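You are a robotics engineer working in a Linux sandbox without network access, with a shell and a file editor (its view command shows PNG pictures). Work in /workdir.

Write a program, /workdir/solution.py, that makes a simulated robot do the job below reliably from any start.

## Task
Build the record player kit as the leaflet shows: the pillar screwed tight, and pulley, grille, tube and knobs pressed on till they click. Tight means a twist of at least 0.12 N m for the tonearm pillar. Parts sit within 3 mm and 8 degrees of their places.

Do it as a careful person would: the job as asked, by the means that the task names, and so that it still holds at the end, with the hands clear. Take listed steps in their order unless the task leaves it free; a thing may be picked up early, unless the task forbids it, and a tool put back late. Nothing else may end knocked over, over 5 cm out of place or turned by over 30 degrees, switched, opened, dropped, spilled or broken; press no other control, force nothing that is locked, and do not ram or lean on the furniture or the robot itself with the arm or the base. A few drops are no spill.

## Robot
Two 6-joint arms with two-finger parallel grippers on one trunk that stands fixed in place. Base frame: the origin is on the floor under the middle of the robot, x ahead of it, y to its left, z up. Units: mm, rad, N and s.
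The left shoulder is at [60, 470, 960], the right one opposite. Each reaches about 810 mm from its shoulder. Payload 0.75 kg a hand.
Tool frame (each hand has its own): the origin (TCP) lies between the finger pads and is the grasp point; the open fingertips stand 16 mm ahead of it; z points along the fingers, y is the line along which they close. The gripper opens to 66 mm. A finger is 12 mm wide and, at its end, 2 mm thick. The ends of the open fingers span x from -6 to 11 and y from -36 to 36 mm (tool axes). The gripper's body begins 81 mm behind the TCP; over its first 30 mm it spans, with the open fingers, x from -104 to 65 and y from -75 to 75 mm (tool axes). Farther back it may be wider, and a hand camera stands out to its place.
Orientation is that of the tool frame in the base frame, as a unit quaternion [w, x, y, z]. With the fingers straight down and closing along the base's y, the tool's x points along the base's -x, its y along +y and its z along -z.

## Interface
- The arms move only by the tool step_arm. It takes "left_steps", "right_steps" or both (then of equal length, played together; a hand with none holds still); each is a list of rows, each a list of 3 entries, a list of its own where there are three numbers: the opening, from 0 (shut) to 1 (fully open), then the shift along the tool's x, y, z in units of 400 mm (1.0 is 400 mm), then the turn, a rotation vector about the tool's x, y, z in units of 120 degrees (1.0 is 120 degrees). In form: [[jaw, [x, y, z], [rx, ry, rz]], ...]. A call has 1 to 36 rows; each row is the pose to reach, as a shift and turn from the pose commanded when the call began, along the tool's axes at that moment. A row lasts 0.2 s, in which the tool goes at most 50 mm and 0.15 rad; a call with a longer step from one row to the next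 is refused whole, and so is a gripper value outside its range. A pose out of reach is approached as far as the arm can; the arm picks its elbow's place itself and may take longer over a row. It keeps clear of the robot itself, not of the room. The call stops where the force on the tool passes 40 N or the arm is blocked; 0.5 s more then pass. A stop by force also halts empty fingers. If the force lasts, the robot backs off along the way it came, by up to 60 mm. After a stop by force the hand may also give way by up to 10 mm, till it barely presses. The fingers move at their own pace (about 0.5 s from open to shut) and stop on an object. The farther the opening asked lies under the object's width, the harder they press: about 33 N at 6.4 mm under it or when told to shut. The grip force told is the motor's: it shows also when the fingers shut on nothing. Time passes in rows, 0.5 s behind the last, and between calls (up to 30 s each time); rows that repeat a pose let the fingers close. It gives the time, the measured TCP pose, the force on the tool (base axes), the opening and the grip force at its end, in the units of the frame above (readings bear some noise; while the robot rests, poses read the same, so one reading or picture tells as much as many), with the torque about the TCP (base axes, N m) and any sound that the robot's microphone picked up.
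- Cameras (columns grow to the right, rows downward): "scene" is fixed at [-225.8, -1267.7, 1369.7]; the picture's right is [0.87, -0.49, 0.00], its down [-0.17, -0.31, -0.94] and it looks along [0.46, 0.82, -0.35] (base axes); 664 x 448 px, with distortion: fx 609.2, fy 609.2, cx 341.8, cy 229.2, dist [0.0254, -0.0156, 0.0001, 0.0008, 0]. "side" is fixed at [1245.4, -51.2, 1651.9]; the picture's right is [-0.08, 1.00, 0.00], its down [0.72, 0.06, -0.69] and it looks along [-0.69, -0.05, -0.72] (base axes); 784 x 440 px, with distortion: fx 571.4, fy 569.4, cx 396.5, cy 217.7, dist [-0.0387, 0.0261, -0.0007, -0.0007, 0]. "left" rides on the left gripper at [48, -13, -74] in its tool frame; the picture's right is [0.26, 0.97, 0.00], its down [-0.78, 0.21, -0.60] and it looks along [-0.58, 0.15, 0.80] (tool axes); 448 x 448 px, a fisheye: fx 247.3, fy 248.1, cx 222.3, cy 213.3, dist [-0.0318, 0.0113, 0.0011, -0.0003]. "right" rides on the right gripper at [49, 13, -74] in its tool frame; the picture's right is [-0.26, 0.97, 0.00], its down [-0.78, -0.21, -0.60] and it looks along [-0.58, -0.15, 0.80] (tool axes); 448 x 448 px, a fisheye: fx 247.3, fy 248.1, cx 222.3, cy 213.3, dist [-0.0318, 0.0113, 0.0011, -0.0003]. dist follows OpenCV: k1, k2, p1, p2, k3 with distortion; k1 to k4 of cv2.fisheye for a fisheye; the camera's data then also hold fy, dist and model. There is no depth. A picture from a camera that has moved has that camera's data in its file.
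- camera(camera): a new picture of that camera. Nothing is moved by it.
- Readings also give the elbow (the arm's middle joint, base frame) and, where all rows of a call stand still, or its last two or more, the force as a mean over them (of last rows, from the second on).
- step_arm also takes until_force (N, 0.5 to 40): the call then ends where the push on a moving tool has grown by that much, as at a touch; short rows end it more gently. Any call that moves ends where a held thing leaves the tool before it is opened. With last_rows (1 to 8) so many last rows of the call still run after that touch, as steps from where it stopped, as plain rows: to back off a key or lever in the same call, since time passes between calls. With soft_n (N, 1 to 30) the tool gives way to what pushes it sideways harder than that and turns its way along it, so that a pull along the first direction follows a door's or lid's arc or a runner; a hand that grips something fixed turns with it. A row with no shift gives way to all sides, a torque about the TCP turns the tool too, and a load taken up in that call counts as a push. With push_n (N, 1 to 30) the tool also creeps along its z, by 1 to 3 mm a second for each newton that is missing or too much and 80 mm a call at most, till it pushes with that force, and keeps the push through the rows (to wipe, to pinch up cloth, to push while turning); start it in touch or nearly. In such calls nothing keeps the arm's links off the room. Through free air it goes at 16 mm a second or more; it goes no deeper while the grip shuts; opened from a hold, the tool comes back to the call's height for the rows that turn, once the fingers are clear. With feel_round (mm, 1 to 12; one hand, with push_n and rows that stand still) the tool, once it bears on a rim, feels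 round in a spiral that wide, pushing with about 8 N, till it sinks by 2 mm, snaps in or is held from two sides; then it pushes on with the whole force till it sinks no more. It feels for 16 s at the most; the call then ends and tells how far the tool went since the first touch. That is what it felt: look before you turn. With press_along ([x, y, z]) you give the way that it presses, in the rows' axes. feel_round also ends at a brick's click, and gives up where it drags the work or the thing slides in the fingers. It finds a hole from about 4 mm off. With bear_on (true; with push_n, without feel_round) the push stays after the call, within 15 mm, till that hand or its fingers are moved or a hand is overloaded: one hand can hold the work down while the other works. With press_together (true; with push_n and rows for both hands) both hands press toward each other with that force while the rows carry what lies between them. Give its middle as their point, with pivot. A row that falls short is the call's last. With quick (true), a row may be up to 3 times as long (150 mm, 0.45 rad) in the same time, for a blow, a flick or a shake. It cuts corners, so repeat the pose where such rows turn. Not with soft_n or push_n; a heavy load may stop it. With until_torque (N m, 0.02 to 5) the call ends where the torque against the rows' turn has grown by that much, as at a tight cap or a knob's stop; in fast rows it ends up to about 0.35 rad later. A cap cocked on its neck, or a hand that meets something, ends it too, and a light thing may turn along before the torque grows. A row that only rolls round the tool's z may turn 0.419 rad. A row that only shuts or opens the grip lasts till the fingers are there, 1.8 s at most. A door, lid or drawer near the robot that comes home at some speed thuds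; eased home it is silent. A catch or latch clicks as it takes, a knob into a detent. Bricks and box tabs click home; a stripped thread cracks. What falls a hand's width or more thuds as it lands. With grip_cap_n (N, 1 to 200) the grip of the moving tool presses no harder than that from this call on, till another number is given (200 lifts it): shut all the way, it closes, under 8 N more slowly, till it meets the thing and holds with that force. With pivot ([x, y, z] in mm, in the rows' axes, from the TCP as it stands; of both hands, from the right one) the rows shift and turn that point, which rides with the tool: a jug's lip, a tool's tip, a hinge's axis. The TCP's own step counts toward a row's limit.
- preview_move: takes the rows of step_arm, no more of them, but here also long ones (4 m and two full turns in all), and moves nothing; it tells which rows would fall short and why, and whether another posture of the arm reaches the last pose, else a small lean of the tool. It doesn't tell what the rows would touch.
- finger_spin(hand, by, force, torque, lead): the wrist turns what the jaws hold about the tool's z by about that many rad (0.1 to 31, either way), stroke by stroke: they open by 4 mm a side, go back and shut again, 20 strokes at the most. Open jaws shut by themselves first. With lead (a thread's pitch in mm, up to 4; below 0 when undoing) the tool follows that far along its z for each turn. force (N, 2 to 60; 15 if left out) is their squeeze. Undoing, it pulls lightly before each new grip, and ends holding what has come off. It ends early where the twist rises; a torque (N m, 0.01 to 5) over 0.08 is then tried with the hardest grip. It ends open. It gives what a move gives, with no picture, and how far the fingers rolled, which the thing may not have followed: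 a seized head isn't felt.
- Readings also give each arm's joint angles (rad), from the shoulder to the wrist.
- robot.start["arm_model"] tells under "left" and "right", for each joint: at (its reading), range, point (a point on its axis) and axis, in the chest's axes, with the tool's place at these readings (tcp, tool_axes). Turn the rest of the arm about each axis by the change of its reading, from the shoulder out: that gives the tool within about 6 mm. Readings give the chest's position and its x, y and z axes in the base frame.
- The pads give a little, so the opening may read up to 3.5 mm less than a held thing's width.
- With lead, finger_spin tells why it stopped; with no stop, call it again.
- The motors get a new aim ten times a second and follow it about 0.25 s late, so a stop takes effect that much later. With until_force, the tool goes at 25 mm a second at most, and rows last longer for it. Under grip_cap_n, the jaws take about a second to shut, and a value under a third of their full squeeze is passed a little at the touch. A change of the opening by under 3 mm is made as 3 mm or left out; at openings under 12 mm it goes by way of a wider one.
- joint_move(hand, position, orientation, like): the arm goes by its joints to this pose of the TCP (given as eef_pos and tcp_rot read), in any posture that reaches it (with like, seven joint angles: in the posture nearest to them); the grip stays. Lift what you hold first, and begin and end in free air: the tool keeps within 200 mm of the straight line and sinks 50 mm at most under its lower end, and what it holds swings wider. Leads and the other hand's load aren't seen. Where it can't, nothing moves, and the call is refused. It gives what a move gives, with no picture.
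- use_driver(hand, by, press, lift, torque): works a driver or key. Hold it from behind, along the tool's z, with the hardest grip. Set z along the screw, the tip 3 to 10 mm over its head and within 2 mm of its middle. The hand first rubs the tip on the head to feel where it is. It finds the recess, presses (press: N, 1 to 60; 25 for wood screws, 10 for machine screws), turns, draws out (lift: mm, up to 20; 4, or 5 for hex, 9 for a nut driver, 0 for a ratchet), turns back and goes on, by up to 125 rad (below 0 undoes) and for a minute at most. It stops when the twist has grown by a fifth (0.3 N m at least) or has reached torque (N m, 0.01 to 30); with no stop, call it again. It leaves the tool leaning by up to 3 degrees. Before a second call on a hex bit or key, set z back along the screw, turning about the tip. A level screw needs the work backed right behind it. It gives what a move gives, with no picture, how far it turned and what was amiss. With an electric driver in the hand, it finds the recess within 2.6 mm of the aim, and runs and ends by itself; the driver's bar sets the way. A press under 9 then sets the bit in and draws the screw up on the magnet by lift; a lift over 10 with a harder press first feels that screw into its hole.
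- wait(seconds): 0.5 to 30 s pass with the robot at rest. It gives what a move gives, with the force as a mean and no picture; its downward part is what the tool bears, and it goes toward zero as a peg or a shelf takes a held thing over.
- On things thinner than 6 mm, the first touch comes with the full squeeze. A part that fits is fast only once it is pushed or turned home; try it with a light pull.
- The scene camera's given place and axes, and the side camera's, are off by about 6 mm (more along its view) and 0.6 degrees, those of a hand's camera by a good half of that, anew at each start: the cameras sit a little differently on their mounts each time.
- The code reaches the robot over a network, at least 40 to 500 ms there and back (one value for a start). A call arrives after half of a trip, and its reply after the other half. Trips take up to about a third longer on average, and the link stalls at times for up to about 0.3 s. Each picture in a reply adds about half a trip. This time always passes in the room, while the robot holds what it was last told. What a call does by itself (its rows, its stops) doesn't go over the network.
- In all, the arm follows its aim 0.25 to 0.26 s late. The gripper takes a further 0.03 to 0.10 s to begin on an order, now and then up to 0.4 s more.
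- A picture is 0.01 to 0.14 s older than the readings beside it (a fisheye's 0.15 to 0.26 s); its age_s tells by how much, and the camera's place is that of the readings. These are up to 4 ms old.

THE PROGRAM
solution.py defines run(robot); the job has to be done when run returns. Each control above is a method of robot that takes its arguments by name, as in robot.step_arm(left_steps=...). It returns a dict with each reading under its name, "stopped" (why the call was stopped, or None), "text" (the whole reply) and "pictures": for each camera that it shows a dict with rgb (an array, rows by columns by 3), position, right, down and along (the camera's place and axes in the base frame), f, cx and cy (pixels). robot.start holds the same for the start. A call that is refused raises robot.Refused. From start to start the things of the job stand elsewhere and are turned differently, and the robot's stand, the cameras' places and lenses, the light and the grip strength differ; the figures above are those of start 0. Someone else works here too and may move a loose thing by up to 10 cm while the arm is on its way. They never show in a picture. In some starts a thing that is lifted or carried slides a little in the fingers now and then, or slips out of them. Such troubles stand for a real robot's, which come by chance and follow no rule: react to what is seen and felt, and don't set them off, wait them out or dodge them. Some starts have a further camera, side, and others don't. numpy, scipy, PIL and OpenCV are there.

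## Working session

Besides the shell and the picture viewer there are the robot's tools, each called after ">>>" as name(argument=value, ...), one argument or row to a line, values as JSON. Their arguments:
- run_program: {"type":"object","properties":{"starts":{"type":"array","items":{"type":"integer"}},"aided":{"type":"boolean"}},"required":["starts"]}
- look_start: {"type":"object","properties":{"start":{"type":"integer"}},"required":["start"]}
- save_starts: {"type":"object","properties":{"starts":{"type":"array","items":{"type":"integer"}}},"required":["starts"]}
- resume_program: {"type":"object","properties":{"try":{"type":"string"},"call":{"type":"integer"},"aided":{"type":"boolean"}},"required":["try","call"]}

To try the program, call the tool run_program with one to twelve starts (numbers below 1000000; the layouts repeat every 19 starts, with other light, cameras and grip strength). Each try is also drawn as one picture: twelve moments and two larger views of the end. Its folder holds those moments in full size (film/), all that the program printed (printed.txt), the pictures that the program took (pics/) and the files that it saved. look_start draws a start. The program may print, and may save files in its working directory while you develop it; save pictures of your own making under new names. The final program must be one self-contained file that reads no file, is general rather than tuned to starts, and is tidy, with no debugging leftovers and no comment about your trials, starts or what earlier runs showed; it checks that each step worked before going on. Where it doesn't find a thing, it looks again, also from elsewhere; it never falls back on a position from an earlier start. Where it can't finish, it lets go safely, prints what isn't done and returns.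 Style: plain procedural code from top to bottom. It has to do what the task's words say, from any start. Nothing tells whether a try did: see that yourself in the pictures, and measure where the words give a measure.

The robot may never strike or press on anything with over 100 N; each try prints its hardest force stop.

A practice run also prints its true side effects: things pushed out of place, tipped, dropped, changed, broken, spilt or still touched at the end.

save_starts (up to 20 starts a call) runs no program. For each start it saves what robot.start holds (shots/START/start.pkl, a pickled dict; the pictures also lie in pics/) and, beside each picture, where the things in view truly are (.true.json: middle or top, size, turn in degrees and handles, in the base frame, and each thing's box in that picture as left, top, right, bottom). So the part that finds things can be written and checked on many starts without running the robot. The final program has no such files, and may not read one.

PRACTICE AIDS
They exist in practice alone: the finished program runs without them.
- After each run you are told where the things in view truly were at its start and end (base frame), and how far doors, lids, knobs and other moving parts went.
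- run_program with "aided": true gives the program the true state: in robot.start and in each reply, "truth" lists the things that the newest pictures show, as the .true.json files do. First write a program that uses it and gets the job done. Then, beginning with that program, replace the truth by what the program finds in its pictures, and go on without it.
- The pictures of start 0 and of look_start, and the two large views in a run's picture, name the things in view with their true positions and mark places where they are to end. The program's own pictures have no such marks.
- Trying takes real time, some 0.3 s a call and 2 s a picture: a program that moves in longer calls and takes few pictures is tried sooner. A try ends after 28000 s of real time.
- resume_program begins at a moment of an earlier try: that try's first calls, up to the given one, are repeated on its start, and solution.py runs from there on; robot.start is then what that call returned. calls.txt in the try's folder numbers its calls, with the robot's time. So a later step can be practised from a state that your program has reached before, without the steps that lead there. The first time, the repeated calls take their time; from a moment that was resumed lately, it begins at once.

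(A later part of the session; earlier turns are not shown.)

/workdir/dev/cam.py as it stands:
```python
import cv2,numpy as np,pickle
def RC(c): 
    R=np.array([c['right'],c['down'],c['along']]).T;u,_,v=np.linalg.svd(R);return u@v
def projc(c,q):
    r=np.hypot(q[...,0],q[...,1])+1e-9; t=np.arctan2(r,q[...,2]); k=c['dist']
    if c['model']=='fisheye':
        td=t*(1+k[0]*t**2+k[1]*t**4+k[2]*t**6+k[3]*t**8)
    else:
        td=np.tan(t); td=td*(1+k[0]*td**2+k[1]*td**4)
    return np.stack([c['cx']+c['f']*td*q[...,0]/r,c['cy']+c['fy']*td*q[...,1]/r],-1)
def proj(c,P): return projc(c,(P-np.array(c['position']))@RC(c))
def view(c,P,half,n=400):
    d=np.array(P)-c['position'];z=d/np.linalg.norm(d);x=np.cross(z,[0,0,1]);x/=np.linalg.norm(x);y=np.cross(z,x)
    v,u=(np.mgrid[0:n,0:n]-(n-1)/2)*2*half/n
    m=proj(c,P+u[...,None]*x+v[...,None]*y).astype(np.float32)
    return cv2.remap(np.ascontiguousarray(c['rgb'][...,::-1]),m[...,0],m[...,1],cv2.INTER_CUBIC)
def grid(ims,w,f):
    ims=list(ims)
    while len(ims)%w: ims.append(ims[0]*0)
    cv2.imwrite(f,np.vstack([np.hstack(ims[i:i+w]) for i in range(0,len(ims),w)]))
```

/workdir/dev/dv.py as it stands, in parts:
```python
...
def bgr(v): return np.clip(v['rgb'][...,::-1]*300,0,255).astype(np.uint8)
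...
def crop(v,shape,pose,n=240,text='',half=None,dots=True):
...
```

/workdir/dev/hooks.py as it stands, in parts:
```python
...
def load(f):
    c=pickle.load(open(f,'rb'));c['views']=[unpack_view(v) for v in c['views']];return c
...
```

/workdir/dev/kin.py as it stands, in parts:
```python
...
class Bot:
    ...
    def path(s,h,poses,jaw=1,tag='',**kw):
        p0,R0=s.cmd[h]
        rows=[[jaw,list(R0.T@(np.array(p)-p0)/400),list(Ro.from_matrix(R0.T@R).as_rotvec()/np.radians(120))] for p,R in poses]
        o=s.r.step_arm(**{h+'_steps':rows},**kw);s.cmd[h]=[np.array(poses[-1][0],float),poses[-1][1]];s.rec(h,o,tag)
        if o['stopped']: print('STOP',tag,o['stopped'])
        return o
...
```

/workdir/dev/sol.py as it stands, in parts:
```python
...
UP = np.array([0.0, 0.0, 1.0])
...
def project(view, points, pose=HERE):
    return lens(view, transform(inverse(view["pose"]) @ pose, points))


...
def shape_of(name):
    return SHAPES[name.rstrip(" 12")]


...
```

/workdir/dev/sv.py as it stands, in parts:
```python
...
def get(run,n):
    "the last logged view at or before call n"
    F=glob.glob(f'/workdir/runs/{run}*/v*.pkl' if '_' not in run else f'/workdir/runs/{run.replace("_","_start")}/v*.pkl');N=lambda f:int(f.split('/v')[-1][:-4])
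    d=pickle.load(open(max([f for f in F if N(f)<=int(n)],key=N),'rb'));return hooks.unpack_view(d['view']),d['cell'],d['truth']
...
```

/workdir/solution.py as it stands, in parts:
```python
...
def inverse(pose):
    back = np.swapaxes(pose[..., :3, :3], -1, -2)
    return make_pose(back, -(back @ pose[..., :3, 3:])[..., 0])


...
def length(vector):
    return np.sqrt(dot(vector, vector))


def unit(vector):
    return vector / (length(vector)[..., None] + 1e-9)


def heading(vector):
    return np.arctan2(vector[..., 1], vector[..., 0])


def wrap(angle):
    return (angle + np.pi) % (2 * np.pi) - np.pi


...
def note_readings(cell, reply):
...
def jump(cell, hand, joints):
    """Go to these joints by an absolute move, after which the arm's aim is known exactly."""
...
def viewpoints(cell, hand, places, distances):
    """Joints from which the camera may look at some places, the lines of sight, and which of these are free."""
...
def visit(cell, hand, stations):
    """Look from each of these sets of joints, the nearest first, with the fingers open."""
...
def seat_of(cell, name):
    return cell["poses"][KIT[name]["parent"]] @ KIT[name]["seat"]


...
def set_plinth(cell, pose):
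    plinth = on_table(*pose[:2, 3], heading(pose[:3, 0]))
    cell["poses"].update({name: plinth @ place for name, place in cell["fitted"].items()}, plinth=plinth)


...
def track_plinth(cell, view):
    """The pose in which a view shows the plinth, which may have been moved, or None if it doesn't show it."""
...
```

```bash
cd /workdir && cat src/70_handling.py src/90_run.py dev/tail_a.py dev/hooks.py
```

```text
# ---------------------------------------------------------------- keeping track of the work

def assembly(cell, without=None):
    """The shape of the plinth with the parts on it."""
    return join(SHAPES["plinth"], *[moved(shape_of(name), place) for name, place in cell["fitted"].items() if name != without])


def forget(cell, name):
    cell["poses"].pop(name, None)
    cell["fitted"].pop(name, None)


def set_plinth(cell, pose):
    plinth = on_table(*pose[:2, 3], heading(pose[:3, 0]))
    cell["poses"].update({name: plinth @ place for name, place in cell["fitted"].items()}, plinth=plinth)


def held_solids(arm):
    return placed(shape_of(arm["held"])["solids"], arm["tool"] @ arm["held pose"]) if arm["held"] else NO_SOLIDS


def track_plinth(cell, view):
    """The pose in which a view shows the plinth, which may have been moved, or None if it doesn't show it."""
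    shape, blockers = assembly(cell), np.concatenate([held_solids(cell[view["hand"]]), SHAPES["robot"]["solids"]])
    best, seen = LIKELY, None
    for guess in plinth_guesses(cell, view):
        pose = refine([view], shape, guess, stiffness([0.004, 0.004, 0.05], [10, 10, 2]), blockers, (14, 8, 5, 3, 2, 1.5))[0]
        score = agreement([view], shape, pose, blockers)
        if score > best:
            best, seen = 1.15 * score, pose
        if score > SURE:
            break
    if seen is not None:
        set_plinth(cell, seen)
    return seen


# ---------------------------------------------------------------- sliding the plinth

PLINTH_DRAG = 11.0


def slide_plinth(cell):
    """Draw the empty plinth into easy reach by the web between two of its holes."""
    poses = cell["poses"]
    hand, hold, stands = plan_slide(cell)
    arm = cell[hand]
    arm["jaw"] = 53
    travel(cell, hand, joints_for(arm, offset(poses["plinth"] @ hold, 60 * UP)))
    seen = track_plinth(cell, look(cell, hand))
    reach_in(cell, hand, seen @ hold)
    hold = inverse(poses["plinth"]) @ arm["tool"]
    for start, end in zip(stands, stands[1:]):
        way = end[:3, 3] - start[:3, 3]
        set_push(cell, hand, PLINTH_DRAG * unit(way) + 2 * UP)
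        for stand in np.linspace(start, end, int(length(way) / 35) + 2)[1:]:
            glide(cell, hand, stand @ hold, 15)
    set_push(cell, hand, 0 * UP)
    set_plinth(cell, arm["tool"] @ inverse(hold))
    set_jaw(cell, hand, 53)
    back_off(cell, hand, 70)
    track_plinth(cell, look(cell, hand))


# ---------------------------------------------------------------- handling parts

CLOSE_UP = (12, 8, 5, 3, 2)    # how far from their expected places the edges of a near part are sought, in pixels
CHAMFER = 0.6                  # how far off the outline of a near part may seem for the light on its chamfers


def set_jaw(cell, hand, opening):
    cell[hand]["jaw"] = opening
    hold_still(cell, hand, 2)


def set_push(cell, hand, push):
    """Let the tool push with this force from where it is."""
    arm = cell[hand]
    arm["push"], arm["way"] = push, np.zeros(6)
    return play(cell, hand, np.linspace(arm["aim"], arm["joints"] + sag(arm, arm["joints"]), 3)[1:])


def reach_in(cell, hand, tool):
    """Bring the tool to a pose along its fingers, and shut them."""
    glide(cell, hand, tool @ shift(0, 0, -24), afresh=True)
    steer(cell, hand, tool, PINCH, tool[:3, 2], 5, 4.5)
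    set_jaw(cell, hand, 0)


def back_off(cell, hand, distance):
    arm = cell[hand]
    glide(cell, hand, arm["tool"] @ shift(0, 0, -distance), 15)
    if arm["astray"]:
        jump(cell, hand, arm["joints"])


def pick_up(cell, name, plan):
    """Look closely at a part and take it as planned. Tells whether it is in the hand."""
    hand, shape, expected = plan["hand"], shape_of(name), cell["poses"][name]
    arm = cell[hand]
    arm["jaw"] = JAW_OPEN
    travel(cell, hand, joints_for(arm, plan["tool"] @ shift(0, 0, -STANDOFF)))
    view = look(cell, hand)
    others = near(obstacles(cell, (name, "left tray", "right tray")), middle(name, expected), 120)
    seen = refine([view], shape, expected, gliding(name, expected, 0.008, 1.5), others, CLOSE_UP, CHAMFER)[0]
    forget(cell, name)
    if agreement([view], shape, seen, others) < EXPECTED:
        return False
    arm["jaw"] = plan["width"] + SPARE
    reach_in(cell, hand, seen @ inverse(expected) @ plan["tool"])
    arm["held"], arm["held pose"], arm["grip"] = name, inverse(plan["hold"]), plan["width"]
    glide(cell, hand, offset(arm["tool"], 40 * UP), 12, afresh=True)
    return holding(arm)


def holding(arm):
    """Whether the fingers still stand as far apart as the part in them is wide."""
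    return -4.5 < arm["width"] - arm["grip"] < 3


def let_go(cell, hand):
    arm = cell[hand]
    set_jaw(cell, hand, arm["width"] + SPARE + 1)
    arm["held"] = None
    back_off(cell, hand, STANDOFF)


def sight_held(cell, view):
    """Correct where the held part lies in the hand; the tilt of a short part shows only from its side.
    Gives how well the view bears that out."""
    arm = cell[view["hand"]]
    shape, pose = shape_of(arm["held"]), arm["held pose"]
    pinch = shift(*-PINCH) @ pose
    lever = np.kron(np.eye(2), pinch[:3, :3])
    lever[3:, :3] = np.cross(pinch[:3, 3], pinch[:3, :3].T).T
    broadside = length(np.cross(unit(arm["mount"][:3, 3] - PINCH), pose[:3, 2]))
    swing = 0.01 + 0.1 * broadside ** 4 + 0.03 * (radius_of(arm["held"]) > 28)
    trust = lever.T @ stiffness([0.004, swing, 0.004], [1.5, 0.4, 1.5]) @ lever
    seen = refine([view], shape, view["tool"] @ pose, trust, NO_SOLIDS, CLOSE_UP, CHAMFER)[0]
    arm["held pose"] = inverse(view["tool"]) @ seen
    return agreement([view], shape, seen)


def put_down(cell, hand, pose):
    """Lay the held part on the table."""
    arm = cell[hand]
    name = arm["held"]
    travel(cell, hand, joints_for(arm, offset(pose @ inverse(arm["held pose"]), 40 * UP)))
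    sight_held(cell, look(cell, hand))
    tool = pose @ inverse(arm["held pose"])
    glide(cell, hand, offset(tool, 20 * UP), 14, afresh=True)
    steer(cell, hand, offset(tool, -4 * UP), PINCH, -UP, 3.5, 2.5)
    let_go(cell, hand)
    cell["poses"][name] = pose


def peek_pose(cell, hand, tool, spot):
    """The tool pose nearest to a given one from which the camera sees a spot past the fingers and the held part."""
    arm = cell[hand]
    view = dict(arm["open view"], joints=arm["joints"], width=arm["width"])
    place_view(arm, view)
    ring = spot + 14 * level(np.arange(8) * np.pi / 4)
    tools = offset(tool, (np.arange(0, 110, 10)[:, None, None] * level(np.arange(16) * np.pi / 8)).reshape(-1, 3))
    tools = tools[within_limits(joints_for(arm, tools)) & (clearance(obstacles(cell), tools, carried_points(arm), 12) > 10)]
    for peek in tools:
        points = transform(arm["tool"] @ inverse(peek), ring)
        if sample(view["free"], project(view, points)).all() and not hidden(held_solids(arm), view["pose"][:3, 3], points).any():
            return peek
    return tool


# ---------------------------------------------------------------- fitting parts

TIGHT = 0.21    # N m as read: the twist that is asked for and the wrist's own friction


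def lead_in(cell, hand, goal, axis):
    """Edge the held part toward its goal, and feel round for the way in where it bears on a rim. Tells whether it went in."""
    arm = cell[hand]
    depth, point, tool = KIT[arm["held"]]["depth"], arm["held pose"][:3, 3], goal @ inverse(arm["held pose"])
    short = depth - 5.5 + steer(cell, hand, offset(tool, (5.5 - depth) * axis), point, axis, 1.8, 2.5)
    print("entry", transform(arm["tool"], point) - goal[:3, 3] + depth * axis, cell["reply"][hand + "_ft_force"])
    sunk = 0.0
    if short > depth - 4.8:
        hold_still(cell, hand, 2, push_n=4, feel_round=4, press_along=(axis @ arm["read"][:3, :3]).tolist())
        jump(cell, hand, arm["joints"])
        sunk = short - (goal[:3, 3] - transform(arm["tool"], point)) @ axis
        print("felt", transform(arm["tool"], point) - goal[:3, 3] + depth * axis, cell["reply"][hand + "_ft_force"])
        if short - sunk > depth - (4 if sunk < 2 else 1.5):
            return False
    short = steer(cell, hand, offset(arm["tool"], (short - sunk + 3) * axis), point, axis, 3.5, 5) - 3
    print("left", transform(arm["tool"], point) - goal[:3, 3], cell["reply"][hand + "_ft_force"])
    return axis[2] < -0.5 or short < 6


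def press(cell, name):
    """Press with the fingertips on a part that stands in its seat, harder and harder till it clicks."""
    shape, poses = shape_of(name), cell["poses"]
    body = placed(shape["solids"], poses[name])[-1 if name == "tube" else 0]
    spot = body["frame"][:3, 3] + body["frame"][:3, 2] * np.sign(body["frame"][2, 2]) * body["half"][2]
    opening = 0 if KIT[name]["click"] else min(1.1 * body["half"][0], 24)
    bearings, leans, spins = np.reshape(np.meshgrid(spaced(0, 2 * np.pi, 0.2), np.arange(0, 0.6, 0.1), [0, np.pi]), (3, -1))
    tools = tool_pose(spot, bearings, leans, spins) @ shift(*-FINGERTIP)
    costs = np.array([awkwardness(cell, hand, tools, np.array([opening]), (name,)) + joints_for(cell[hand], tools)[:, 1] for hand in HANDS])
    side, best = np.unravel_index((costs + 3 * leans ** 2 + 3 * np.abs(tools[:, :2, 0] @ body["frame"][:2, 2])).argmin(), costs.shape)
    hand, arm = HANDS[side], cell[HANDS[side]]
    tool = approach(cell, hand, tools[best])
    if tool is None:
        return
    set_jaw(cell, hand, opening)
    clicks, lowest = cell["clicks"], spot[2] - seat_error(cell, name)[1] - 8
    glide(cell, hand, offset(tool, 15 * UP), afresh=True)
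    steer(cell, hand, offset(tool, -4 * UP), FINGERTIP, -UP, 3.5, 4)
    for force in range(12, 56, 4):
        if cell["clicks"] > clicks or arm["load"] > 31 or transform(arm["tool"], FINGERTIP)[2] < lowest or not set_push(cell, hand, -force * UP):
            break
    print("pressed", force, transform(arm["tool"], FINGERTIP) - transform(tool, FINGERTIP), cell["reply"][hand + "_ft_force"])
    cell["fast"][name] |= cell["clicks"] > clicks
    set_push(cell, hand, 0 * UP)
    back_off(cell, hand, STANDOFF)


def approach(cell, hand, tool):
    """Go to a place above a tool pose on the plinth and look. Gives that pose as this hand must take it, or None."""
    arm, hold = cell[hand], inverse(cell["poses"]["plinth"]) @ tool
    arm["jaw"] = JAW_OPEN
    travel(cell, hand, joints_for(arm, offset(tool, STANDOFF * UP)))
    plinth = track_plinth(cell, look(cell, hand))
    return None if plinth is None else plinth @ hold


def roll(cell, hand, angle):
    """Turn the tool about its fingers. Gives the twist that it then meets."""
    arm = cell[hand]
    play(cell, hand, np.linspace(arm["aim"], arm["aim"] + angle * np.eye(6)[5], int(abs(angle) / 0.4) + 2)[1:])
    return arm["twist"]


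def screw_tight(cell, name):
    """Take a part that stands in its threaded hole from straight above, and turn it stroke by stroke. It is run down
    in a light grip, which slips harmlessly, and tried in a hard one. It is tight when it resists twice in a row."""
    grip, width = KIT[name]["grips"][0]
    tool = tool_pose((seat_of(cell, name) @ grip)[:3, 3] + 3 * UP)
    hand = nearest_hand(cell, tool[:3, 3])
    arm, twists = cell[hand], [0, 0]
    tool = approach(cell, hand, tool @ turn("z", -2.6 - joints_for(arm, tool)[5]))
    if tool is None:
        return
    while len(twists) < 10 and min(twists[-2:]) < TIGHT:
        arm["jaw"] = width + SPARE
        hold_still(cell, hand, 2, grip_cap_n=18)
        roll(cell, hand, -2.8 - arm["joints"][5])
        reach_in(cell, hand, tool)
        roll(cell, hand, 4.7)
        hold_still(cell, hand, 2, grip_cap_n=200)
        tries = [roll(cell, hand, 0.06) for _ in range(6) if arm["twist"] < 0.45]
        twists.append(np.median(tries[-3:] + [arm["twist"]]))
        print(tries, to_twist(inverse(tool) @ arm["tool"])[3:])
    cell["fast"][name] = min(twists[-2:]) >= TIGHT
    let_go(cell, hand)


def put_in(cell, hand, pose):
    """Lead the held part into its seat, trying round it if need be, and let go. Tells whether it went in."""
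    arm, poses = cell[hand], cell["poses"]
    name, plinth, clicks = arm["held"], poses["plinth"], cell["clicks"]
    kit, place, outward = KIT[name], inverse(plinth) @ pose, (inverse(plinth) @ seat_of(cell, name))[:3, 2]
    hover = plinth @ offset(place, (kit["depth"] + 30) * outward) @ inverse(arm["held pose"])
    travel(cell, hand, joints_for(arm, peek_pose(cell, hand, hover, pose[:3, 3])))
    for attempt in range(-1, 5):
        for gap in (26, 11) if attempt >= 0 else ():
            tool = plinth @ offset(place, (kit["depth"] + gap) * outward) @ inverse(arm["held pose"])
            if attempt == 0 and gap == 26:
                travel(cell, hand, joints_for(arm, tool))
            else:
                glide(cell, hand, tool, 14, afresh=True)
        if not holding(arm):
            return False
        view = look(cell, hand)
        sight_held(cell, view)
        seen = track_plinth(cell, view) if attempt < 0 else refine([view], assembly(cell), plinth, stiffness(0.002, 0.6), held_solids(arm))[0]
        plinth = plinth if seen is None else seen
        if attempt >= 0 and lead_in(cell, hand, plinth @ place @ shift(*1.2 * np.sqrt(attempt) * level(2.4 * attempt)), -plinth[:3, :3] @ outward):
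            break
    else:
        return False
    cell["fast"][name] = cell["clicks"] > clicks if kit["click"] else name != "pillar"
    let_go(cell, hand)
    cell["fitted"][name] = place
    set_plinth(cell, plinth)
    return True


def nearest_hand(cell, place):
    return min(HANDS, key=lambda hand: length(place - cell[hand]["shoulder"][:3, 3]))


def inspect(cell, name):
    """Look at a part on the plinth from several sides and note its pose, or forget it if the part isn't there."""
    shape, poses, views = shape_of(name), cell["poses"], []
    centre = middle(name, poses[name])
    hand = next((hand for hand in HANDS if not cell[hand]["parked"]), nearest_hand(cell, centre))
    for view in look_over(cell, hand, centre + radius_of(name) * level(np.arange(6.0)), 3, 1.0):
        plinth = track_plinth(cell, view)
        if plinth is not None:
            views.append(dict(view, pose=inverse(plinth) @ view["pose"]))
    others, outward = assembly(cell, name)["solids"], (inverse(poses["plinth"]) @ seat_of(cell, name))[:3, 2]
    place = offset(cell["fitted"][name], -seat_error(cell, name)[1] * outward)
    fits = [refine(views, shape, offset(place, proud * outward), stiffness(0.04, 2), others, slack=0.3)[0]
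            for proud in np.arange(0, KIT[name]["depth"] + 3, 4) if views]
    scores = [agreement(views, shape, fit, others) for fit in fits]
    forget(cell, name)
    if max(scores, default=0) > EXPECTED:
        cell["fitted"][name] = fits[np.argmax(scores)]
        set_plinth(cell, poses["plinth"])
    return len(views), max(scores, default=0)


def seat_error(cell, name):
    """How far a part lies beside its seat and stands out of it, and how much it leans."""
    pose = inverse(seat_of(cell, name)) @ cell["poses"][name]
    miss = middle(name, pose) - middle(name, HERE)
    return length(miss[:2]), miss[2], np.arccos(min(abs(pose[2, 2]) if KIT[name]["reversible"] else pose[2, 2], 1))


def install(cell, name):
    poses, kit = cell["poses"], KIT[name]
    last, pressed = poses.get(name, poses["plinth"])[:3, 3], 0
    for _ in range(8):
        if name not in poses:
            return False
            look_again(cell, [name], last[None], 130)
            continue
        last = poses[name][:3, 3]
        if name in cell["fitted"]:
            aside, proud, lean = seat_error(cell, name)
            if cell["fast"][name] and np.hypot(aside, proud) < (2.8 if pressed else 2) and lean < 0.1:
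                if kit["round"]:
                    cell["fitted"][name] = inverse(poses["plinth"]) @ seat_of(cell, name)
                set_plinth(cell, poses["plinth"])
                return True
            if pressed < 2 and aside < 6 and proud < kit["depth"] - 1.5 and lean < 0.3:
                (screw_tight if name == "pillar" else press)(cell, name)
                inspect(cell, name)
                pressed += 1
                continue
            return False
        plan = plan_pick(cell, name)
        hand = plan["hand"]
        if not pick_up(cell, name, plan):
            if cell[hand]["held"]:
                let_go(cell, hand)
            continue
        pose, final = plan_put(cell, hand, plan["stops"])
        if not final:
            put_down(cell, hand, pose)
        elif put_in(cell, hand, pose):
            inspect(cell, name)
        else:
            return False
    return False


# ---------------------------------------------------------------- the job

def new_cell(robot):
    """All that the program knows, with both arms sent to their parking places."""
    cell = {"robot": robot, "poses": {"robot": HERE}, "fitted": {}, "clicks": 0, "fast": {}, "views": [], "sightings": [], "dice": np.random.default_rng(0),
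            **{hand: new_arm(robot, hand) for hand in HANDS}}
    note_readings(cell, robot.start)
    for hand in HANDS:
        jump(cell, hand, park_joints(cell[hand]))
    return cell


def run(robot):
    import sys;sys.path.insert(0,'/workdir/dev');import hooks
    G=globals();hooks.wrap(robot,G);cell=hooks.resume(robot,G);hooks.spies(G)
    if not cell.get('slid') and not cell['fitted']:
        slide_plinth(cell);cell['slid']=True;hooks.checkpoint(cell,'slid')
    exec(open('/workdir/dev/pre.py').read())
    for name in [n for n in KIT if n not in cell['fitted'] or not cell['fast'][n]][:int(open('/workdir/dev/count.txt').read())]:
        ok=install(cell,name);hooks.checkpoint(cell,name+' %s'%ok)
        if not ok: break
import pickle,numpy as np,time,os,glob,json
np.set_printoptions(precision=1,suppress=True,linewidth=220)
def pv(v):
    m=float(v['rgb'].max());return dict(v,rgb=(v['rgb']*(255/m)+.5).astype(np.uint8),scale=m/255)
def pack(cell,views=True):
    c={k:v for k,v in cell.items() if k not in('robot',)};c['reply']={'clock':cell['reply'].get('clock')}
    c['views']=[v.get('file') or pv(v) for v in cell['views']] if views else []
    for h in('left','right'):
        c[h]=dict(c[h])
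        if 'open view' in c[h]: c[h]['open view']={k:v for k,v in c[h]['open view'].items() if k!='rgb'}
    return c
def unpack_view(v):
    if isinstance(v,str): v=dict(pickle.load(open(v,'rb'))['view'],file=v)
    v['rgb']=v['rgb'].astype(np.float32)*np.float32(v['scale']);return v
def load(f):
    c=pickle.load(open(f,'rb'));c['views']=[unpack_view(v) for v in c['views']];return c
IDX='/workdir/dev/index.txt'
def key(c): return [*c['left']['read'][:3,3],*c['right']['read'][:3,3]]
S={'n':0,'truth':{},'t0':time.time()}
def checkpoint(cell,label):
    f=os.path.abspath('ck%d.pkl'%S['arm_n']);pickle.dump(pack(cell),open(f,'wb'))
    open(IDX,'a').write(json.dumps([f,S['arm_n'],key(cell)])+'\n');print('== %s: call %d, clock %.0f, cpu %.0f, real %.0f'%(label,S['arm_n'],cell['reply']['clock'],time.process_time(),time.time()-S['t0']))
def resume(robot,G):
    st=robot.start
    if st['clock']<1: return None
    k=np.r_[st['left_eef_pos'],st['right_eef_pos']];I=[json.loads(l) for l in open(IDX)];I=[i for i in I if os.path.exists(i[0])][::-1]
    f,n,kk=min(I,key=lambda i:round(np.abs(k-i[2]).sum(),1));print('resume',f,n,np.abs(k-kk).max().round(1));S['n']=S['arm_n']=n
    cell=load(f);cell['robot']=robot;cell.setdefault('fitted',{});cell.setdefault('clicks',0);cell.setdefault('fast',{n:True for n in cell['fitted']})
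    if '/dev/cell' in f: cell['poses']=pickle.load(open(f.replace('/cell','/found'),'rb'))
    for h in('left','right'): cell[h].setdefault('push',np.zeros(3))
    for v in cell['views']: G['place_view'](cell[v['hand']],v)
    G['note_readings'](cell,st);return cell
def wrap(robot,G):
    for m in('step_arm','joint_move','camera','finger_spin','wait','preview_move','use_driver'):
        def mk(m,f):
            def g(**k):
                S['n']+=1;r=f(**k)
                if m not in('camera','preview_move'): S['arm_n']=S['n']
                if m=='camera': S['truth']={**S['truth'],**{t['name']:t for t in r.get('truth',[])}}
                extra={a:b for a,b in r.items() if a not in('text','clock','pictures','truth') and not a.startswith(('left','right','chest','stops so')) and b}
                if extra or m=='finger_spin' or 'push_n' in k: print('  #%d'%S['n'],' | '.join(l for l in r['text'].split('\n') if not l.startswith(('left','right','chest','clock','stops so'))).replace('; the commanded pose is now the measured one','').replace('it sank and bears again, or is held from two sides','SANK').replace('tool went since the first touch','went').replace('stopped in row','row'))
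                return r
            return g
        setattr(robot,m,mk(m,getattr(robot,m)))
    look=G['look']
    def look2(cell,hand):
        v=look(cell,hand);f=os.path.abspath('v%d.pkl'%S['n']);c=pack(cell,False);c.pop('sightings');c.pop('truth',0)
        pickle.dump({'view':pv(v),'cell':c,'truth':S['truth']},open(f,'wb'));v['file']=f;return v
    G['look']=look2
def spy(G,name,fmt):
    f=G[name]
    def g(*a,**k):
        r=f(*a,**k);s=fmt(r,*a,**k)
        if s: print('  #%d %s %s'%(S['n'],name,s))
        return r
    G[name]=g
TN={'speaker':'small speaker','tonearm':'tonearm','motor':'small motor','tube':'amplifier tube'}
def truth_of(T,n):
    r=[t for t in T if (t['name']==TN[n] if n in TN else n.split()[0] in t['name'])];return r[-1] if r and 'knob' not in n else None
def true_miss(G,n):
    T=list(S['truth'].values());t,p=truth_of(T,n),truth_of(T,'plinth')
    if t and p: return 'TRUE %s tilt %s'%(G['transform'](G['inverse'](G['on_table'](*p['centre'][:2],np.radians(p['yaw']))),np.array(t['centre'])),t.get('tilt'))
def spies(G):
    tw=lambda p:G['to_twist'](p)*[57.3,57.3,57.3,1,1,1];tr=G['transform'];inv=G['inverse']
    spy(G,'reach_in',lambda r,c,h,g:'miss %s width %s'%(tr(inv(g)@c[h]['tool'],G['PINCH'])-G['PINCH'],c[h]['width']))
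    spy(G,'plan_pick',lambda r,c,n:'%s %s w%d pitch %.0f cost %.1f+%.1f'%(n,r['hand'],r['width'],np.degrees(np.arccos(-r['hold'][2,2].clip(-1,1))),r['pick'],r['left']) if r else n+' NONE')
    spy(G,'pick_up',lambda r,c,n,p:'' if r else 'FAILED')
    spy(G,'look_again',lambda r,c,ns,*a:str([(n,n in c['poses']) for n in ns]))
    spy(G,'inspect',lambda r,c,n:'%d views %.2f at %s err %s %s'%(*r,G['middle'](n,c['fitted'][n]),np.array(G['seat_error'](c,n))*[1,1,57.3],true_miss(G,n)) if n in c['fitted'] else 'NOT SEEN %s %s'%(r,true_miss(G,n)))
    spy(G,'track_plinth',lambda r,*a:'NONE' if r is None else '')
    f=G['sight_held']
    def sh(c,v):
        a=c[v['hand']];p=a['held pose'];r=f(c,v);print('  #%d held %.2f moved %s w %s tilt %.0f/%s'%(S['n'],r,tw(G['shift'](*-G['PINCH'])@a['held pose']@inv(p)@G['shift'](*G['PINCH']))[[1,3,5]],a['width'],np.degrees(np.arccos(min(1,(a['tool']@a['held pose'])[2,2]))),(truth_of(S['truth'].values(),a['held']) or {}).get('tilt')));return r
    G['sight_held']=sh
    pl=G['play']
    def play(c,h,aims,**k):
        a=c[h];a0,j0=a['aim'],a['joints'];r=pl(c,h,aims,**k)
        open('trace.txt','a').write('#%d %s n%d daim %s dq %s lead %s F %s w %s\n'%(S['n'],h[0],len(aims),(a['aim']-a0)*1e3,(a['joints']-j0)*1e3,(a['aim']-a['joints']-G['sag'](a,a['joints']))*1e3,c['reply'][h+'_ft_force'],a['width']))
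        R=c['reply'];open('raw.txt','a').write(json.dumps([S['n'],h,a['held'],list(a['aim']),list(a['joints']),R[h+'_joint angles'],R[h+'_ft_force'],R[h+'_torque'],list(a['push'])])+'\n')
        return r
    G['play']=play
```

```bash
cd /workdir && ls runs | tail -8 && cat runs/026_start0/printed.txt | tail -50 && cat dev/sv.py dev/dv.py && ls v | head -80
```

```text
019_start0
020_start0
021_start0
022_start0
023_start0
024_start0
025_start0
026_start0
resume /workdir/runs/025_start0/ck981.pkl 981 0.2
  #981 plan_pick counterweight right w24 pitch 45 cost 0.7+2.5
  #992 reach_in miss [0.1 0.7 1.6] width 22.6
  #996 held 0.28 moved [-0.1 -0.7  0.1] w 22.6 tilt 90/171
  #1000 held 0.24 moved [ 0.1 -0.  -0.4] w 22.6 tilt 91/170
entry [-5.3  0.4 -0.2] [2.8, 6.4, -2.8]
left [ 0.4 -3.1  1.5] [11.9, 9.6, -5.1]
  #1031 inspect 3 views 0.25 at [56.2 88.8 50.5] err [ 1.9 -0.2  2.4] TRUE [55.5 89.  52. ] tilt 173
== counterweight True: call 1030, clock 1356, cpu 6, real 109
  #1031 plan_pick cartridge right w24 pitch 0 cost 0.1+0.0
  #1041 reach_in miss [0.3 0.1 0.7] width 22.8
  #1045 held 0.31 moved [-0.8 -1.  -0.1] w 22.8 tilt 1/1
  #1049 held 0.31 moved [-0.3 -0.  -0.1] w 22.8 tilt 1/1
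entry [-0.4  0.9 -2.1] [-0.1, 2.1, 5.6]
  #1059 the right went: [0.2, -3.1, -6.1] | row 2 (right hand): SANK
felt [-0.2 -2.2 -8. ] [0.3, 1.8, 1.2]
left [ 0.1 -1.4 -3.1] [-1.1, -1.4, 5.0]
  #1077 inspect 3 views 0.41 at [ 55.1 -73.8  57.9] err [0.2 4.1 1.8] TRUE [ 55.3 -74.   58. ] tilt 4
pressed 20 [ -3.4  -6.2 -16.5] [-0.1, -0.4, 2.3]
  #1102 inspect 3 views 0.14 at [ 54.9 -75.8  57.1] err [1.8 3.3 3.2] TRUE [ 58.3 -75.   62. ] tilt 74
pressed 20 [ -2.7  -6.  -17.5] [-0.3, 2.1, 1.9]
  #1126 inspect NOT SEEN (3, np.float64(0.04605999547712259)) TRUE [ 59.4 -77.   50. ] tilt 131
== cartridge False: call 1125, clock 1482, cpu 12, real 355
# sv.py run call[r] ... : show logged views with overlays (r: raw); -z zoom on the pinch
from dv import *
import hooks
def get(run,n):
    "the last logged view at or before call n"
    F=glob.glob(f'/workdir/runs/{run}*/v*.pkl' if '_' not in run else f'/workdir/runs/{run.replace("_","_start")}/v*.pkl');N=lambda f:int(f.split('/v')[-1][:-4])
    d=pickle.load(open(max([f for f in F if N(f)<=int(n)],key=N),'rb'));return hooks.unpack_view(d['view']),d['cell'],d['truth']
if __name__=='__main__':
    ims=[];A=[a for a in sys.argv[1:] if a[0]!='-'];run=A[0];z='-z' in sys.argv
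    for a in A[1:]:
        if '_' in a: run=a;continue
        v,c,T=get(run,a.rstrip('r'));arm=c[v['hand']]
        items=[(shape_of(n),p) for n,p in c['poses'].items() if n not in('robot','leaflet') and length(p[:3,3]-v['pose'][:3,3])<350]
        if arm['held']: items.append((shape_of(arm['held']),v['tool']@arm['held pose']))
        im=draw(v,[] if a.endswith('r') else items,2.2 if z else 1,False);im=im[150:550,290:690].copy() if z else im[:385].copy()
        cv2.putText(im,a,(3,14),0,.5,(0,255,255),1);ims.append(im)
    grid(ims,min(4,len(ims)),'/workdir/v/a.png')
import sys,pickle,time,glob
sys.path.insert(0,'/workdir/dev')
from sol import *
import sol
from cam import grid
np.set_printoptions(precision=2,suppress=True,linewidth=200)
def bgr(v): return np.clip(v['rgb'][...,::-1]*300,0,255).astype(np.uint8)
def draw(v,items,scale=1.5,mask=True):
    im=bgr(v)
    if mask: im[cv2.morphologyEx(v['free'],cv2.MORPH_GRADIENT,np.ones((2,2)))>0]=(255,0,255)
    im=cv2.resize(im,None,fx=scale,fy=scale,interpolation=cv2.INTER_CUBIC)
    for shape,pose in items:
        e,c,px,_=in_sight(v,shape,'edges',pose,NO_SOLIDS)
        for p,k in zip((px+.5)*scale-.5,c): cv2.circle(im,(int(p[0]*8),int(p[1]*8)),6,(0,0,255) if k else (0,200,0),-1,cv2.LINE_AA,3)
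    return im
def crop(v,shape,pose,n=240,text='',half=None,dots=True):
    H=transform(pose,shape['hull']);P=(H.max(0)+H.min(0))/2;half=half or length(H-P).max()+6
    eye=v['pose'][:3,3];z=unit(P-eye);x=unit(np.cross(v['pose'][:3,1],z));y=np.cross(z,x)
    b,a=(np.mgrid[0:n,0:n]-(n-1)/2)*2*half/n
    m=project(v,P+a[...,None]*x+b[...,None]*y);im=cv2.remap(bgr(v),m,None,cv2.INTER_CUBIC)
    if dots:
        e,c,px,_=in_sight(v,shape,'edges',pose,NO_SOLIDS);q=transform(pose,e['point'])-eye
        uv=np.c_[q@x,q@y]/(q@z)[:,None]*length(P-eye)*n/2/half+(n-1)/2
        for p,k in zip(uv,c): cv2.circle(im,(int(p[0]*8),int(p[1]*8)),7,(255,0,255) if k else (0,200,0),-1,cv2.LINE_AA,3)
    cv2.putText(im,text,(2,11),0,.4,(0,0,0),3);cv2.putText(im,text,(2,11),0,.4,(255,255,255),1)
    return im
a.png
b.png
c.png
d0.png
d12.png
d2.png
d20.png
d24.png
d6.png
p1.png
p2.png
p3.png
sstart0.png
sstart1.png
sstart2.png
sstart7.png
sstart8.png
```

```bash
cd /workdir/dev && export OMP_NUM_THREADS=1 && cat > t14.py <<'E'
from sv import *
ims=[]
v,c,T=get('026_0',1077)
for n in (1069,1073,1077):
    v,c,T=get('026_0',n)
    p=c['poses']['cartridge']
    ims+= [crop(v,shape_of('cartridge'),p,400,str(n),30,False)]
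for n in (1069,1073,1077):
    v,c,T=get('026_0',n)
    p=c['poses']['cartridge']
    ims+= [crop(v,shape_of('cartridge'),p,400,str(n),30,True)]
grid(ims,3,'/workdir/v/a.png')
print([t for t in T.values() if 'cart' in t['name'] or 'tonearm' in t['name']])
E
python t14.py; ls ../runs/026_start0/v*.pkl
```

```text
../runs/026_start0/v1000.pkl
../runs/026_start0/v1025.pkl
../runs/026_start0/v1028.pkl
../runs/026_start0/v1031.pkl
../runs/026_start0/v1034.pkl
../runs/026_start0/v1045.pkl
../runs/026_start0/v1049.pkl
../runs/026_start0/v1071.pkl
../runs/026_start0/v1074.pkl
../runs/026_start0/v1077.pkl
../runs/026_start0/v1080.pkl
../runs/026_start0/v1096.pkl
../runs/026_start0/v1099.pkl
../runs/026_start0/v1102.pkl
../runs/026_start0/v1105.pkl
../runs/026_start0/v1120.pkl
../runs/026_start0/v1123.pkl
../runs/026_start0/v1126.pkl
../runs/026_start0/v984.pkl
../runs/026_start0/v996.pklTraceback (most recent call last):
  File "/workdir/dev/t14.py", line 6, in <module>
    p=c['poses']['cartridge']
      ~~~~~~~~~~^^^^^^^^^^^^^
KeyError: 'cartridge'
```

View /workdir/v/a.png

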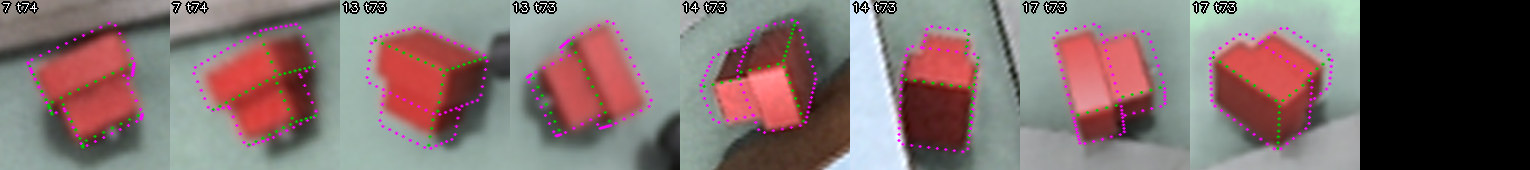

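```bash
cd /workdir/dev && export OMP_NUM_THREADS=1 && sed -i 's/(1069,1073,1077)/(1071,1074,1077,1080)/g; s/grid(ims,3/grid(ims,4/' t14.py && python t14.py
```

```text
[{'name': 'tonearm', 'centre': [301.0, -19.0, 832.0], 'size': [22.0, 194.0, 16.0], 'yaw': -90.0, 'tilt': 0, 'foot_top_z': [824.0, 840.0]}, {'name': 'pickup cartridge', 'centre': [218.0, -18.0, 838.0], 'size': [18.0, 24.0, 24.0], 'yaw': -91.0, 'tilt': 4, 'foot_top_z': [825.0, 851.0]}, {'name': 'tonearm pillar', 'centre': [354.0, -20.0, 804.0], 'size': [23.0, 23.0, 70.0], 'yaw': -104.0, 'tilt': 0, 'foot_top_z': [769.0, 839.0]}]
```

View /workdir/v/a.png

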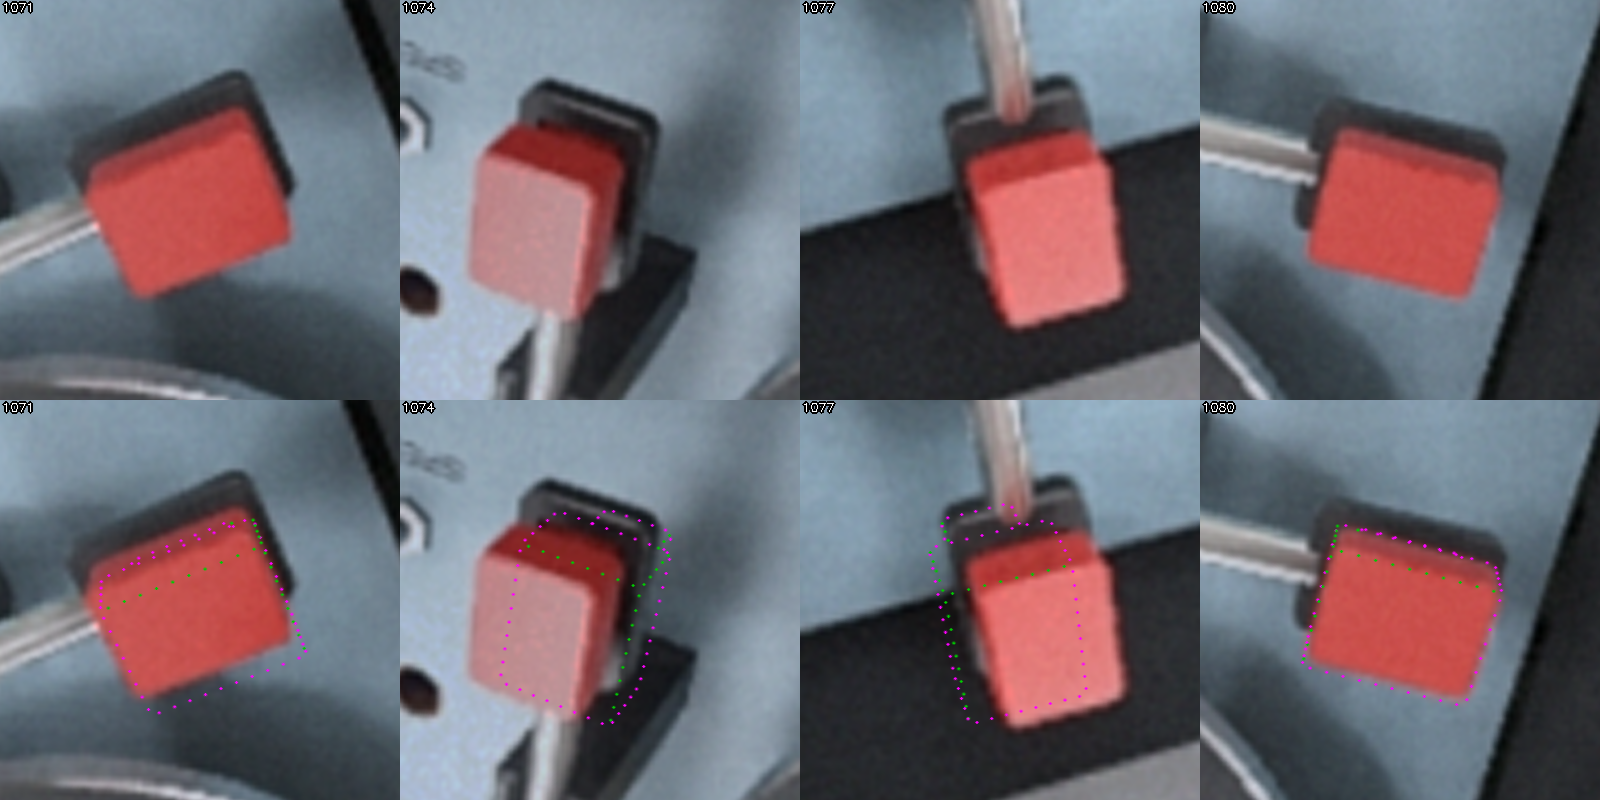

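```bash
cd /workdir && cat > dev/tail_b.py <<'E'


def run(robot):
    import sys;sys.path.insert(0,'/workdir/dev');import hooks
    G=globals();hooks.wrap(robot,G)
    cell=hooks.load('/workdir/runs/026_start0/ck1030.pkl');cell['robot']=robot;hooks.S['n']=1077
    note_readings(cell,robot.start);jump(cell,'right',cell['right']['joints'])
    cell['fitted']['cartridge']=inverse(cell['poses']['plinth'])@seat_of(cell,'cartridge');set_plinth(cell,cell['poses']['plinth'])
    P=cell['poses']['cartridge'][:3,3]
    J,S,F=map(np.concatenate,zip(*[viewpoints(cell,'right',P[None],(110,170)) for _ in range(12)]))
    S=S[:,0];ch=[]
    for a in np.arange(6)*np.pi/3+np.pi/2:
        c=unit(S)[:,2]+length(S)/400+np.abs(wrap(heading(S)-a))*.7+9*(F[:,0]==0)
        ch.append(c.argmin());print(np.degrees(a),S[ch[-1]])
    for v in visit(cell,'right',J[ch]): track_plinth(cell,v)
E
./build.sh dev/tail_b.py; cat build.sh; ls -la solution.py
```

```text
#!/bin/bash
# usage: build.sh [dev tail files]
cd /workdir; cat src/*.py "$@" > solution.py; cat src/*.py > dev/sol.py; python3 -m py_compile solution.py
-rw-r--r-- 1 agent agent 91758 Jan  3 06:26 solution.py
```

>>> resume_program(
  try="026_start0",
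  call=1077,
  aided=true,
)

```text
start 0: the program ran to its end; ended at 1448 s after 19 calls; force stops 0; side effects: none; picture: runs/027_start0/film.png
truly, at the start (base frame, mm): player plinth middle [550.0, 70.0, 772.0], turned -90.0 degrees; brass bearing bush middle [514.0, 237.0, 752.0], turned -27.0 degrees; small motor middle [444.0, 231.0, 755.0], turned -3.0 degrees; rubber idler wheel middle [511.0, -314.0, 751.0], turned -91.0 degrees; drive hub middle [447.0, 339.0, 770.0], turned 48.0 degrees; turntable platter middle [600.0, 380.0, 765.0], turned 0.0 degrees; singles adapter middle [440.0, -333.0, 751.0], turned -90.0 degrees; forked arm rest middle [590.0, -210.0, 782.0], turned -90.0 degrees; tonearm middle [547.0, -145.0, 764.0], turned -90.0 degrees; counterweight middle [519.0, -92.0, 749.0], turned -11.0 degrees; pickup cartridge middle [569.0, -262.0, 758.0], turned -180.0 degrees; small speaker middle [724.0, -314.0, 755.0], turned 152.0 degrees; motor pulley middle [623.0, -220.0, 753.0], turned 31.0 degrees; tonearm pillar middle [690.0, -222.0, 757.0], turned 114.0 degrees; speaker grille middle [590.0, -333.0, 753.0], turned -90.0 degrees; amplifier tube middle [681.0, -156.0, 756.0], turned 51.0 degrees
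truly, at the end (base frame, mm): player plinth middle [293.0, 36.0, 772.0], turned -91.0 degrees; drive hub middle [294.0, 92.0, 800.0], turned -79.0 degrees; turntable platter middle [293.0, 91.0, 812.0], turned 27.0 degrees; singles adapter middle [294.0, 92.0, 822.0], turned -168.0 degrees; forked arm rest middle [264.0, -18.0, 802.0], turned -91.0 degrees; tonearm middle [301.0, -19.0, 832.0], turned -90.0 degrees; counterweight middle [381.0, -20.0, 832.0], turned 90.0 degrees; pickup cartridge middle [218.0, -19.0, 837.0], turned -91.0 degrees; small speaker middle [724.0, -314.0, 755.0], turned 152.0 degrees; tonearm pillar middle [354.0, -20.0, 804.0], turned -104.0 degrees; speaker grille middle [590.0, -333.0, 753.0], turned -90.0 degrees; amplifier tube middle [681.0, -156.0, 757.0], turned 51.0 degrees; ribbed knob middle [396.0, -125.0, 753.0], turned -22.0 degrees; ribbed knob middle [491.0, -380.0, 752.0], turned -5.0 degrees; parts board middle [550.0, 380.0, 753.0], turned -90.0 degrees; parts board middle [550.0, -240.0, 751.0], turned -90.0 degrees
90.0 [  0.5  75.9 121.6]
149.99999999999997 [-105.1   62.4   71.4]
210.0 [-106.4  -57.7   65.2]
270.0 [  -4.6 -133.    73.4]
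330.0 [104.3 -56.3  65.5]
390.0 [ 95.   55.5 119.1]
```

```bash
cd /workdir/dev && export OMP_NUM_THREADS=1 && cat > t14.py <<'E'
from sv import *
ims=[]
for f in sorted(glob.glob('/workdir/runs/027_start0/v*.pkl')):
    n=int(f.split('/v')[-1][:-4]);v,c,T=get('027_0',n)
    t=T['pickup cartridge'];print(t)
    p=c['poses']['cartridge']
    H=p[:3,3];eye=v['pose'][:3,3];z=unit(H-eye);x=unit(np.cross(z,UP));y=np.cross(z,x);N=400
    b,a=(np.mgrid[0:N,0:N]-(N-1)/2)*56/N
    ims.append(cv2.remap(bgr(v),project(v,H+a[...,None]*x+b[...,None]*y),None,cv2.INTER_CUBIC))
grid(ims,3,'/workdir/v/a.png')
E
python t14.py
```

```text
{'name': 'pickup cartridge', 'centre': [218.0, -19.0, 837.0], 'size': [18.0, 24.0, 24.0], 'yaw': -91.0, 'tilt': 4, 'foot_top_z': [825.0, 850.0]}
{'name': 'pickup cartridge', 'centre': [218.0, -19.0, 837.0], 'size': [18.0, 24.0, 24.0], 'yaw': -91.0, 'tilt': 4, 'foot_top_z': [825.0, 850.0]}
{'name': 'pickup cartridge', 'centre': [218.0, -19.0, 837.0], 'size': [18.0, 24.0, 24.0], 'yaw': -91.0, 'tilt': 4, 'foot_top_z': [825.0, 850.0]}
{'name': 'pickup cartridge', 'centre': [218.0, -19.0, 837.0], 'size': [18.0, 24.0, 24.0], 'yaw': -91.0, 'tilt': 4, 'foot_top_z': [825.0, 850.0]}
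{'name': 'pickup cartridge', 'centre': [218.0, -19.0, 837.0], 'size': [18.0, 24.0, 24.0], 'yaw': -91.0, 'tilt': 4, 'foot_top_z': [825.0, 850.0]}
{'name': 'pickup cartridge', 'centre': [218.0, -19.0, 837.0], 'size': [18.0, 24.0, 24.0], 'yaw': -91.0, 'tilt': 4, 'foot_top_z': [825.0, 850.0]}
```

View /workdir/v/a.png

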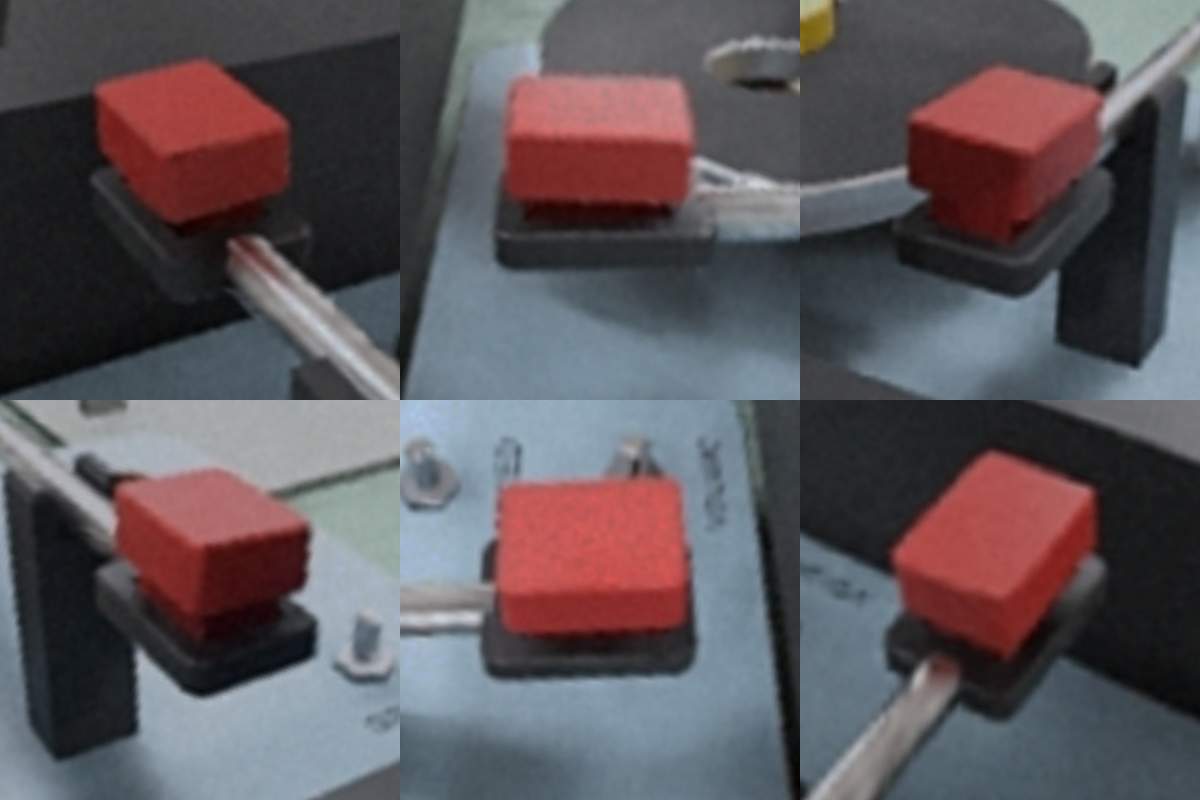

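```bash
cd /workdir && ls runs/00[1-6]*/ | head -60; ls dev; ls *.md notes* 2>/dev/null
```

```text
runs/002_start0/:
calls.txt
film
film.png
pics
printed.txt
solution.py

runs/003_start0/:
calls.txt
film
film.png
log.pkl
pics
printed.txt
solution.py

runs/003_start11/:
calls.txt
film
film.png
log.pkl
pics
printed.txt
solution.py

runs/003_start3/:
calls.txt
film
film.png
log.pkl
pics
printed.txt
solution.py

runs/004_start0/:
calls.txt
film
film.png
log.pkl
pics
printed.txt
solution.py

runs/004_start12/:
calls.txt
film
film.png
log.pkl
pics
printed.txt
solution.py

runs/004_start14/:
calls.txt
film
film.png
log.pkl
pics
printed.txt
__pycache__
an1.py
an2.py
cal.pkl
cam.py
cell0.pkl
cell1.pkl
cell10.pkl
cell11.pkl
cell12.pkl
cell13.pkl
cell14.pkl
cell15.pkl
cell16.pkl
cell17.pkl
cell18.pkl
cell2.pkl
cell3.pkl
cell4.pkl
cell5.pkl
cell6.pkl
cell7.pkl
cell8.pkl
cell9.pkl
count.txt
dv.py
found0.pkl
found1.pkl
found10.pkl
found11.pkl
found12.pkl
found13.pkl
found14.pkl
found15.pkl
found16.pkl
found17.pkl
found18.pkl
found2.pkl
found20.pkl
found21.pkl
found22.pkl
found23.pkl
found24.pkl
found25.pkl
found26.pkl
found28.pkl
found29.pkl
found3.pkl
found4.pkl
found5.pkl
found6.pkl
found7.pkl
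found8.pkl
found9.pkl
geo.py
geo2.py
geo3.py
gs.py
hooks.py
index.txt
inst.pkl
inst.py
kin.py
pl.py
pl2.py
pl3.py
pl4.py
plot.py
pre.py
show.py
show2.py
sight.pkl
sol.py
sv.py
t1.py
t10.py
t11.py
t12.py
t13.py
t14.py
t2.py
t3.py
t4.py
t5.py
t6.py
t7.py
t8.py
t9.py
tail_a.py
tail_b.py
tail_collect.py
tail_survey.py
views0.pkl
views12.pkl
views14.pkl
views4.pkl
x.py
y.py
```

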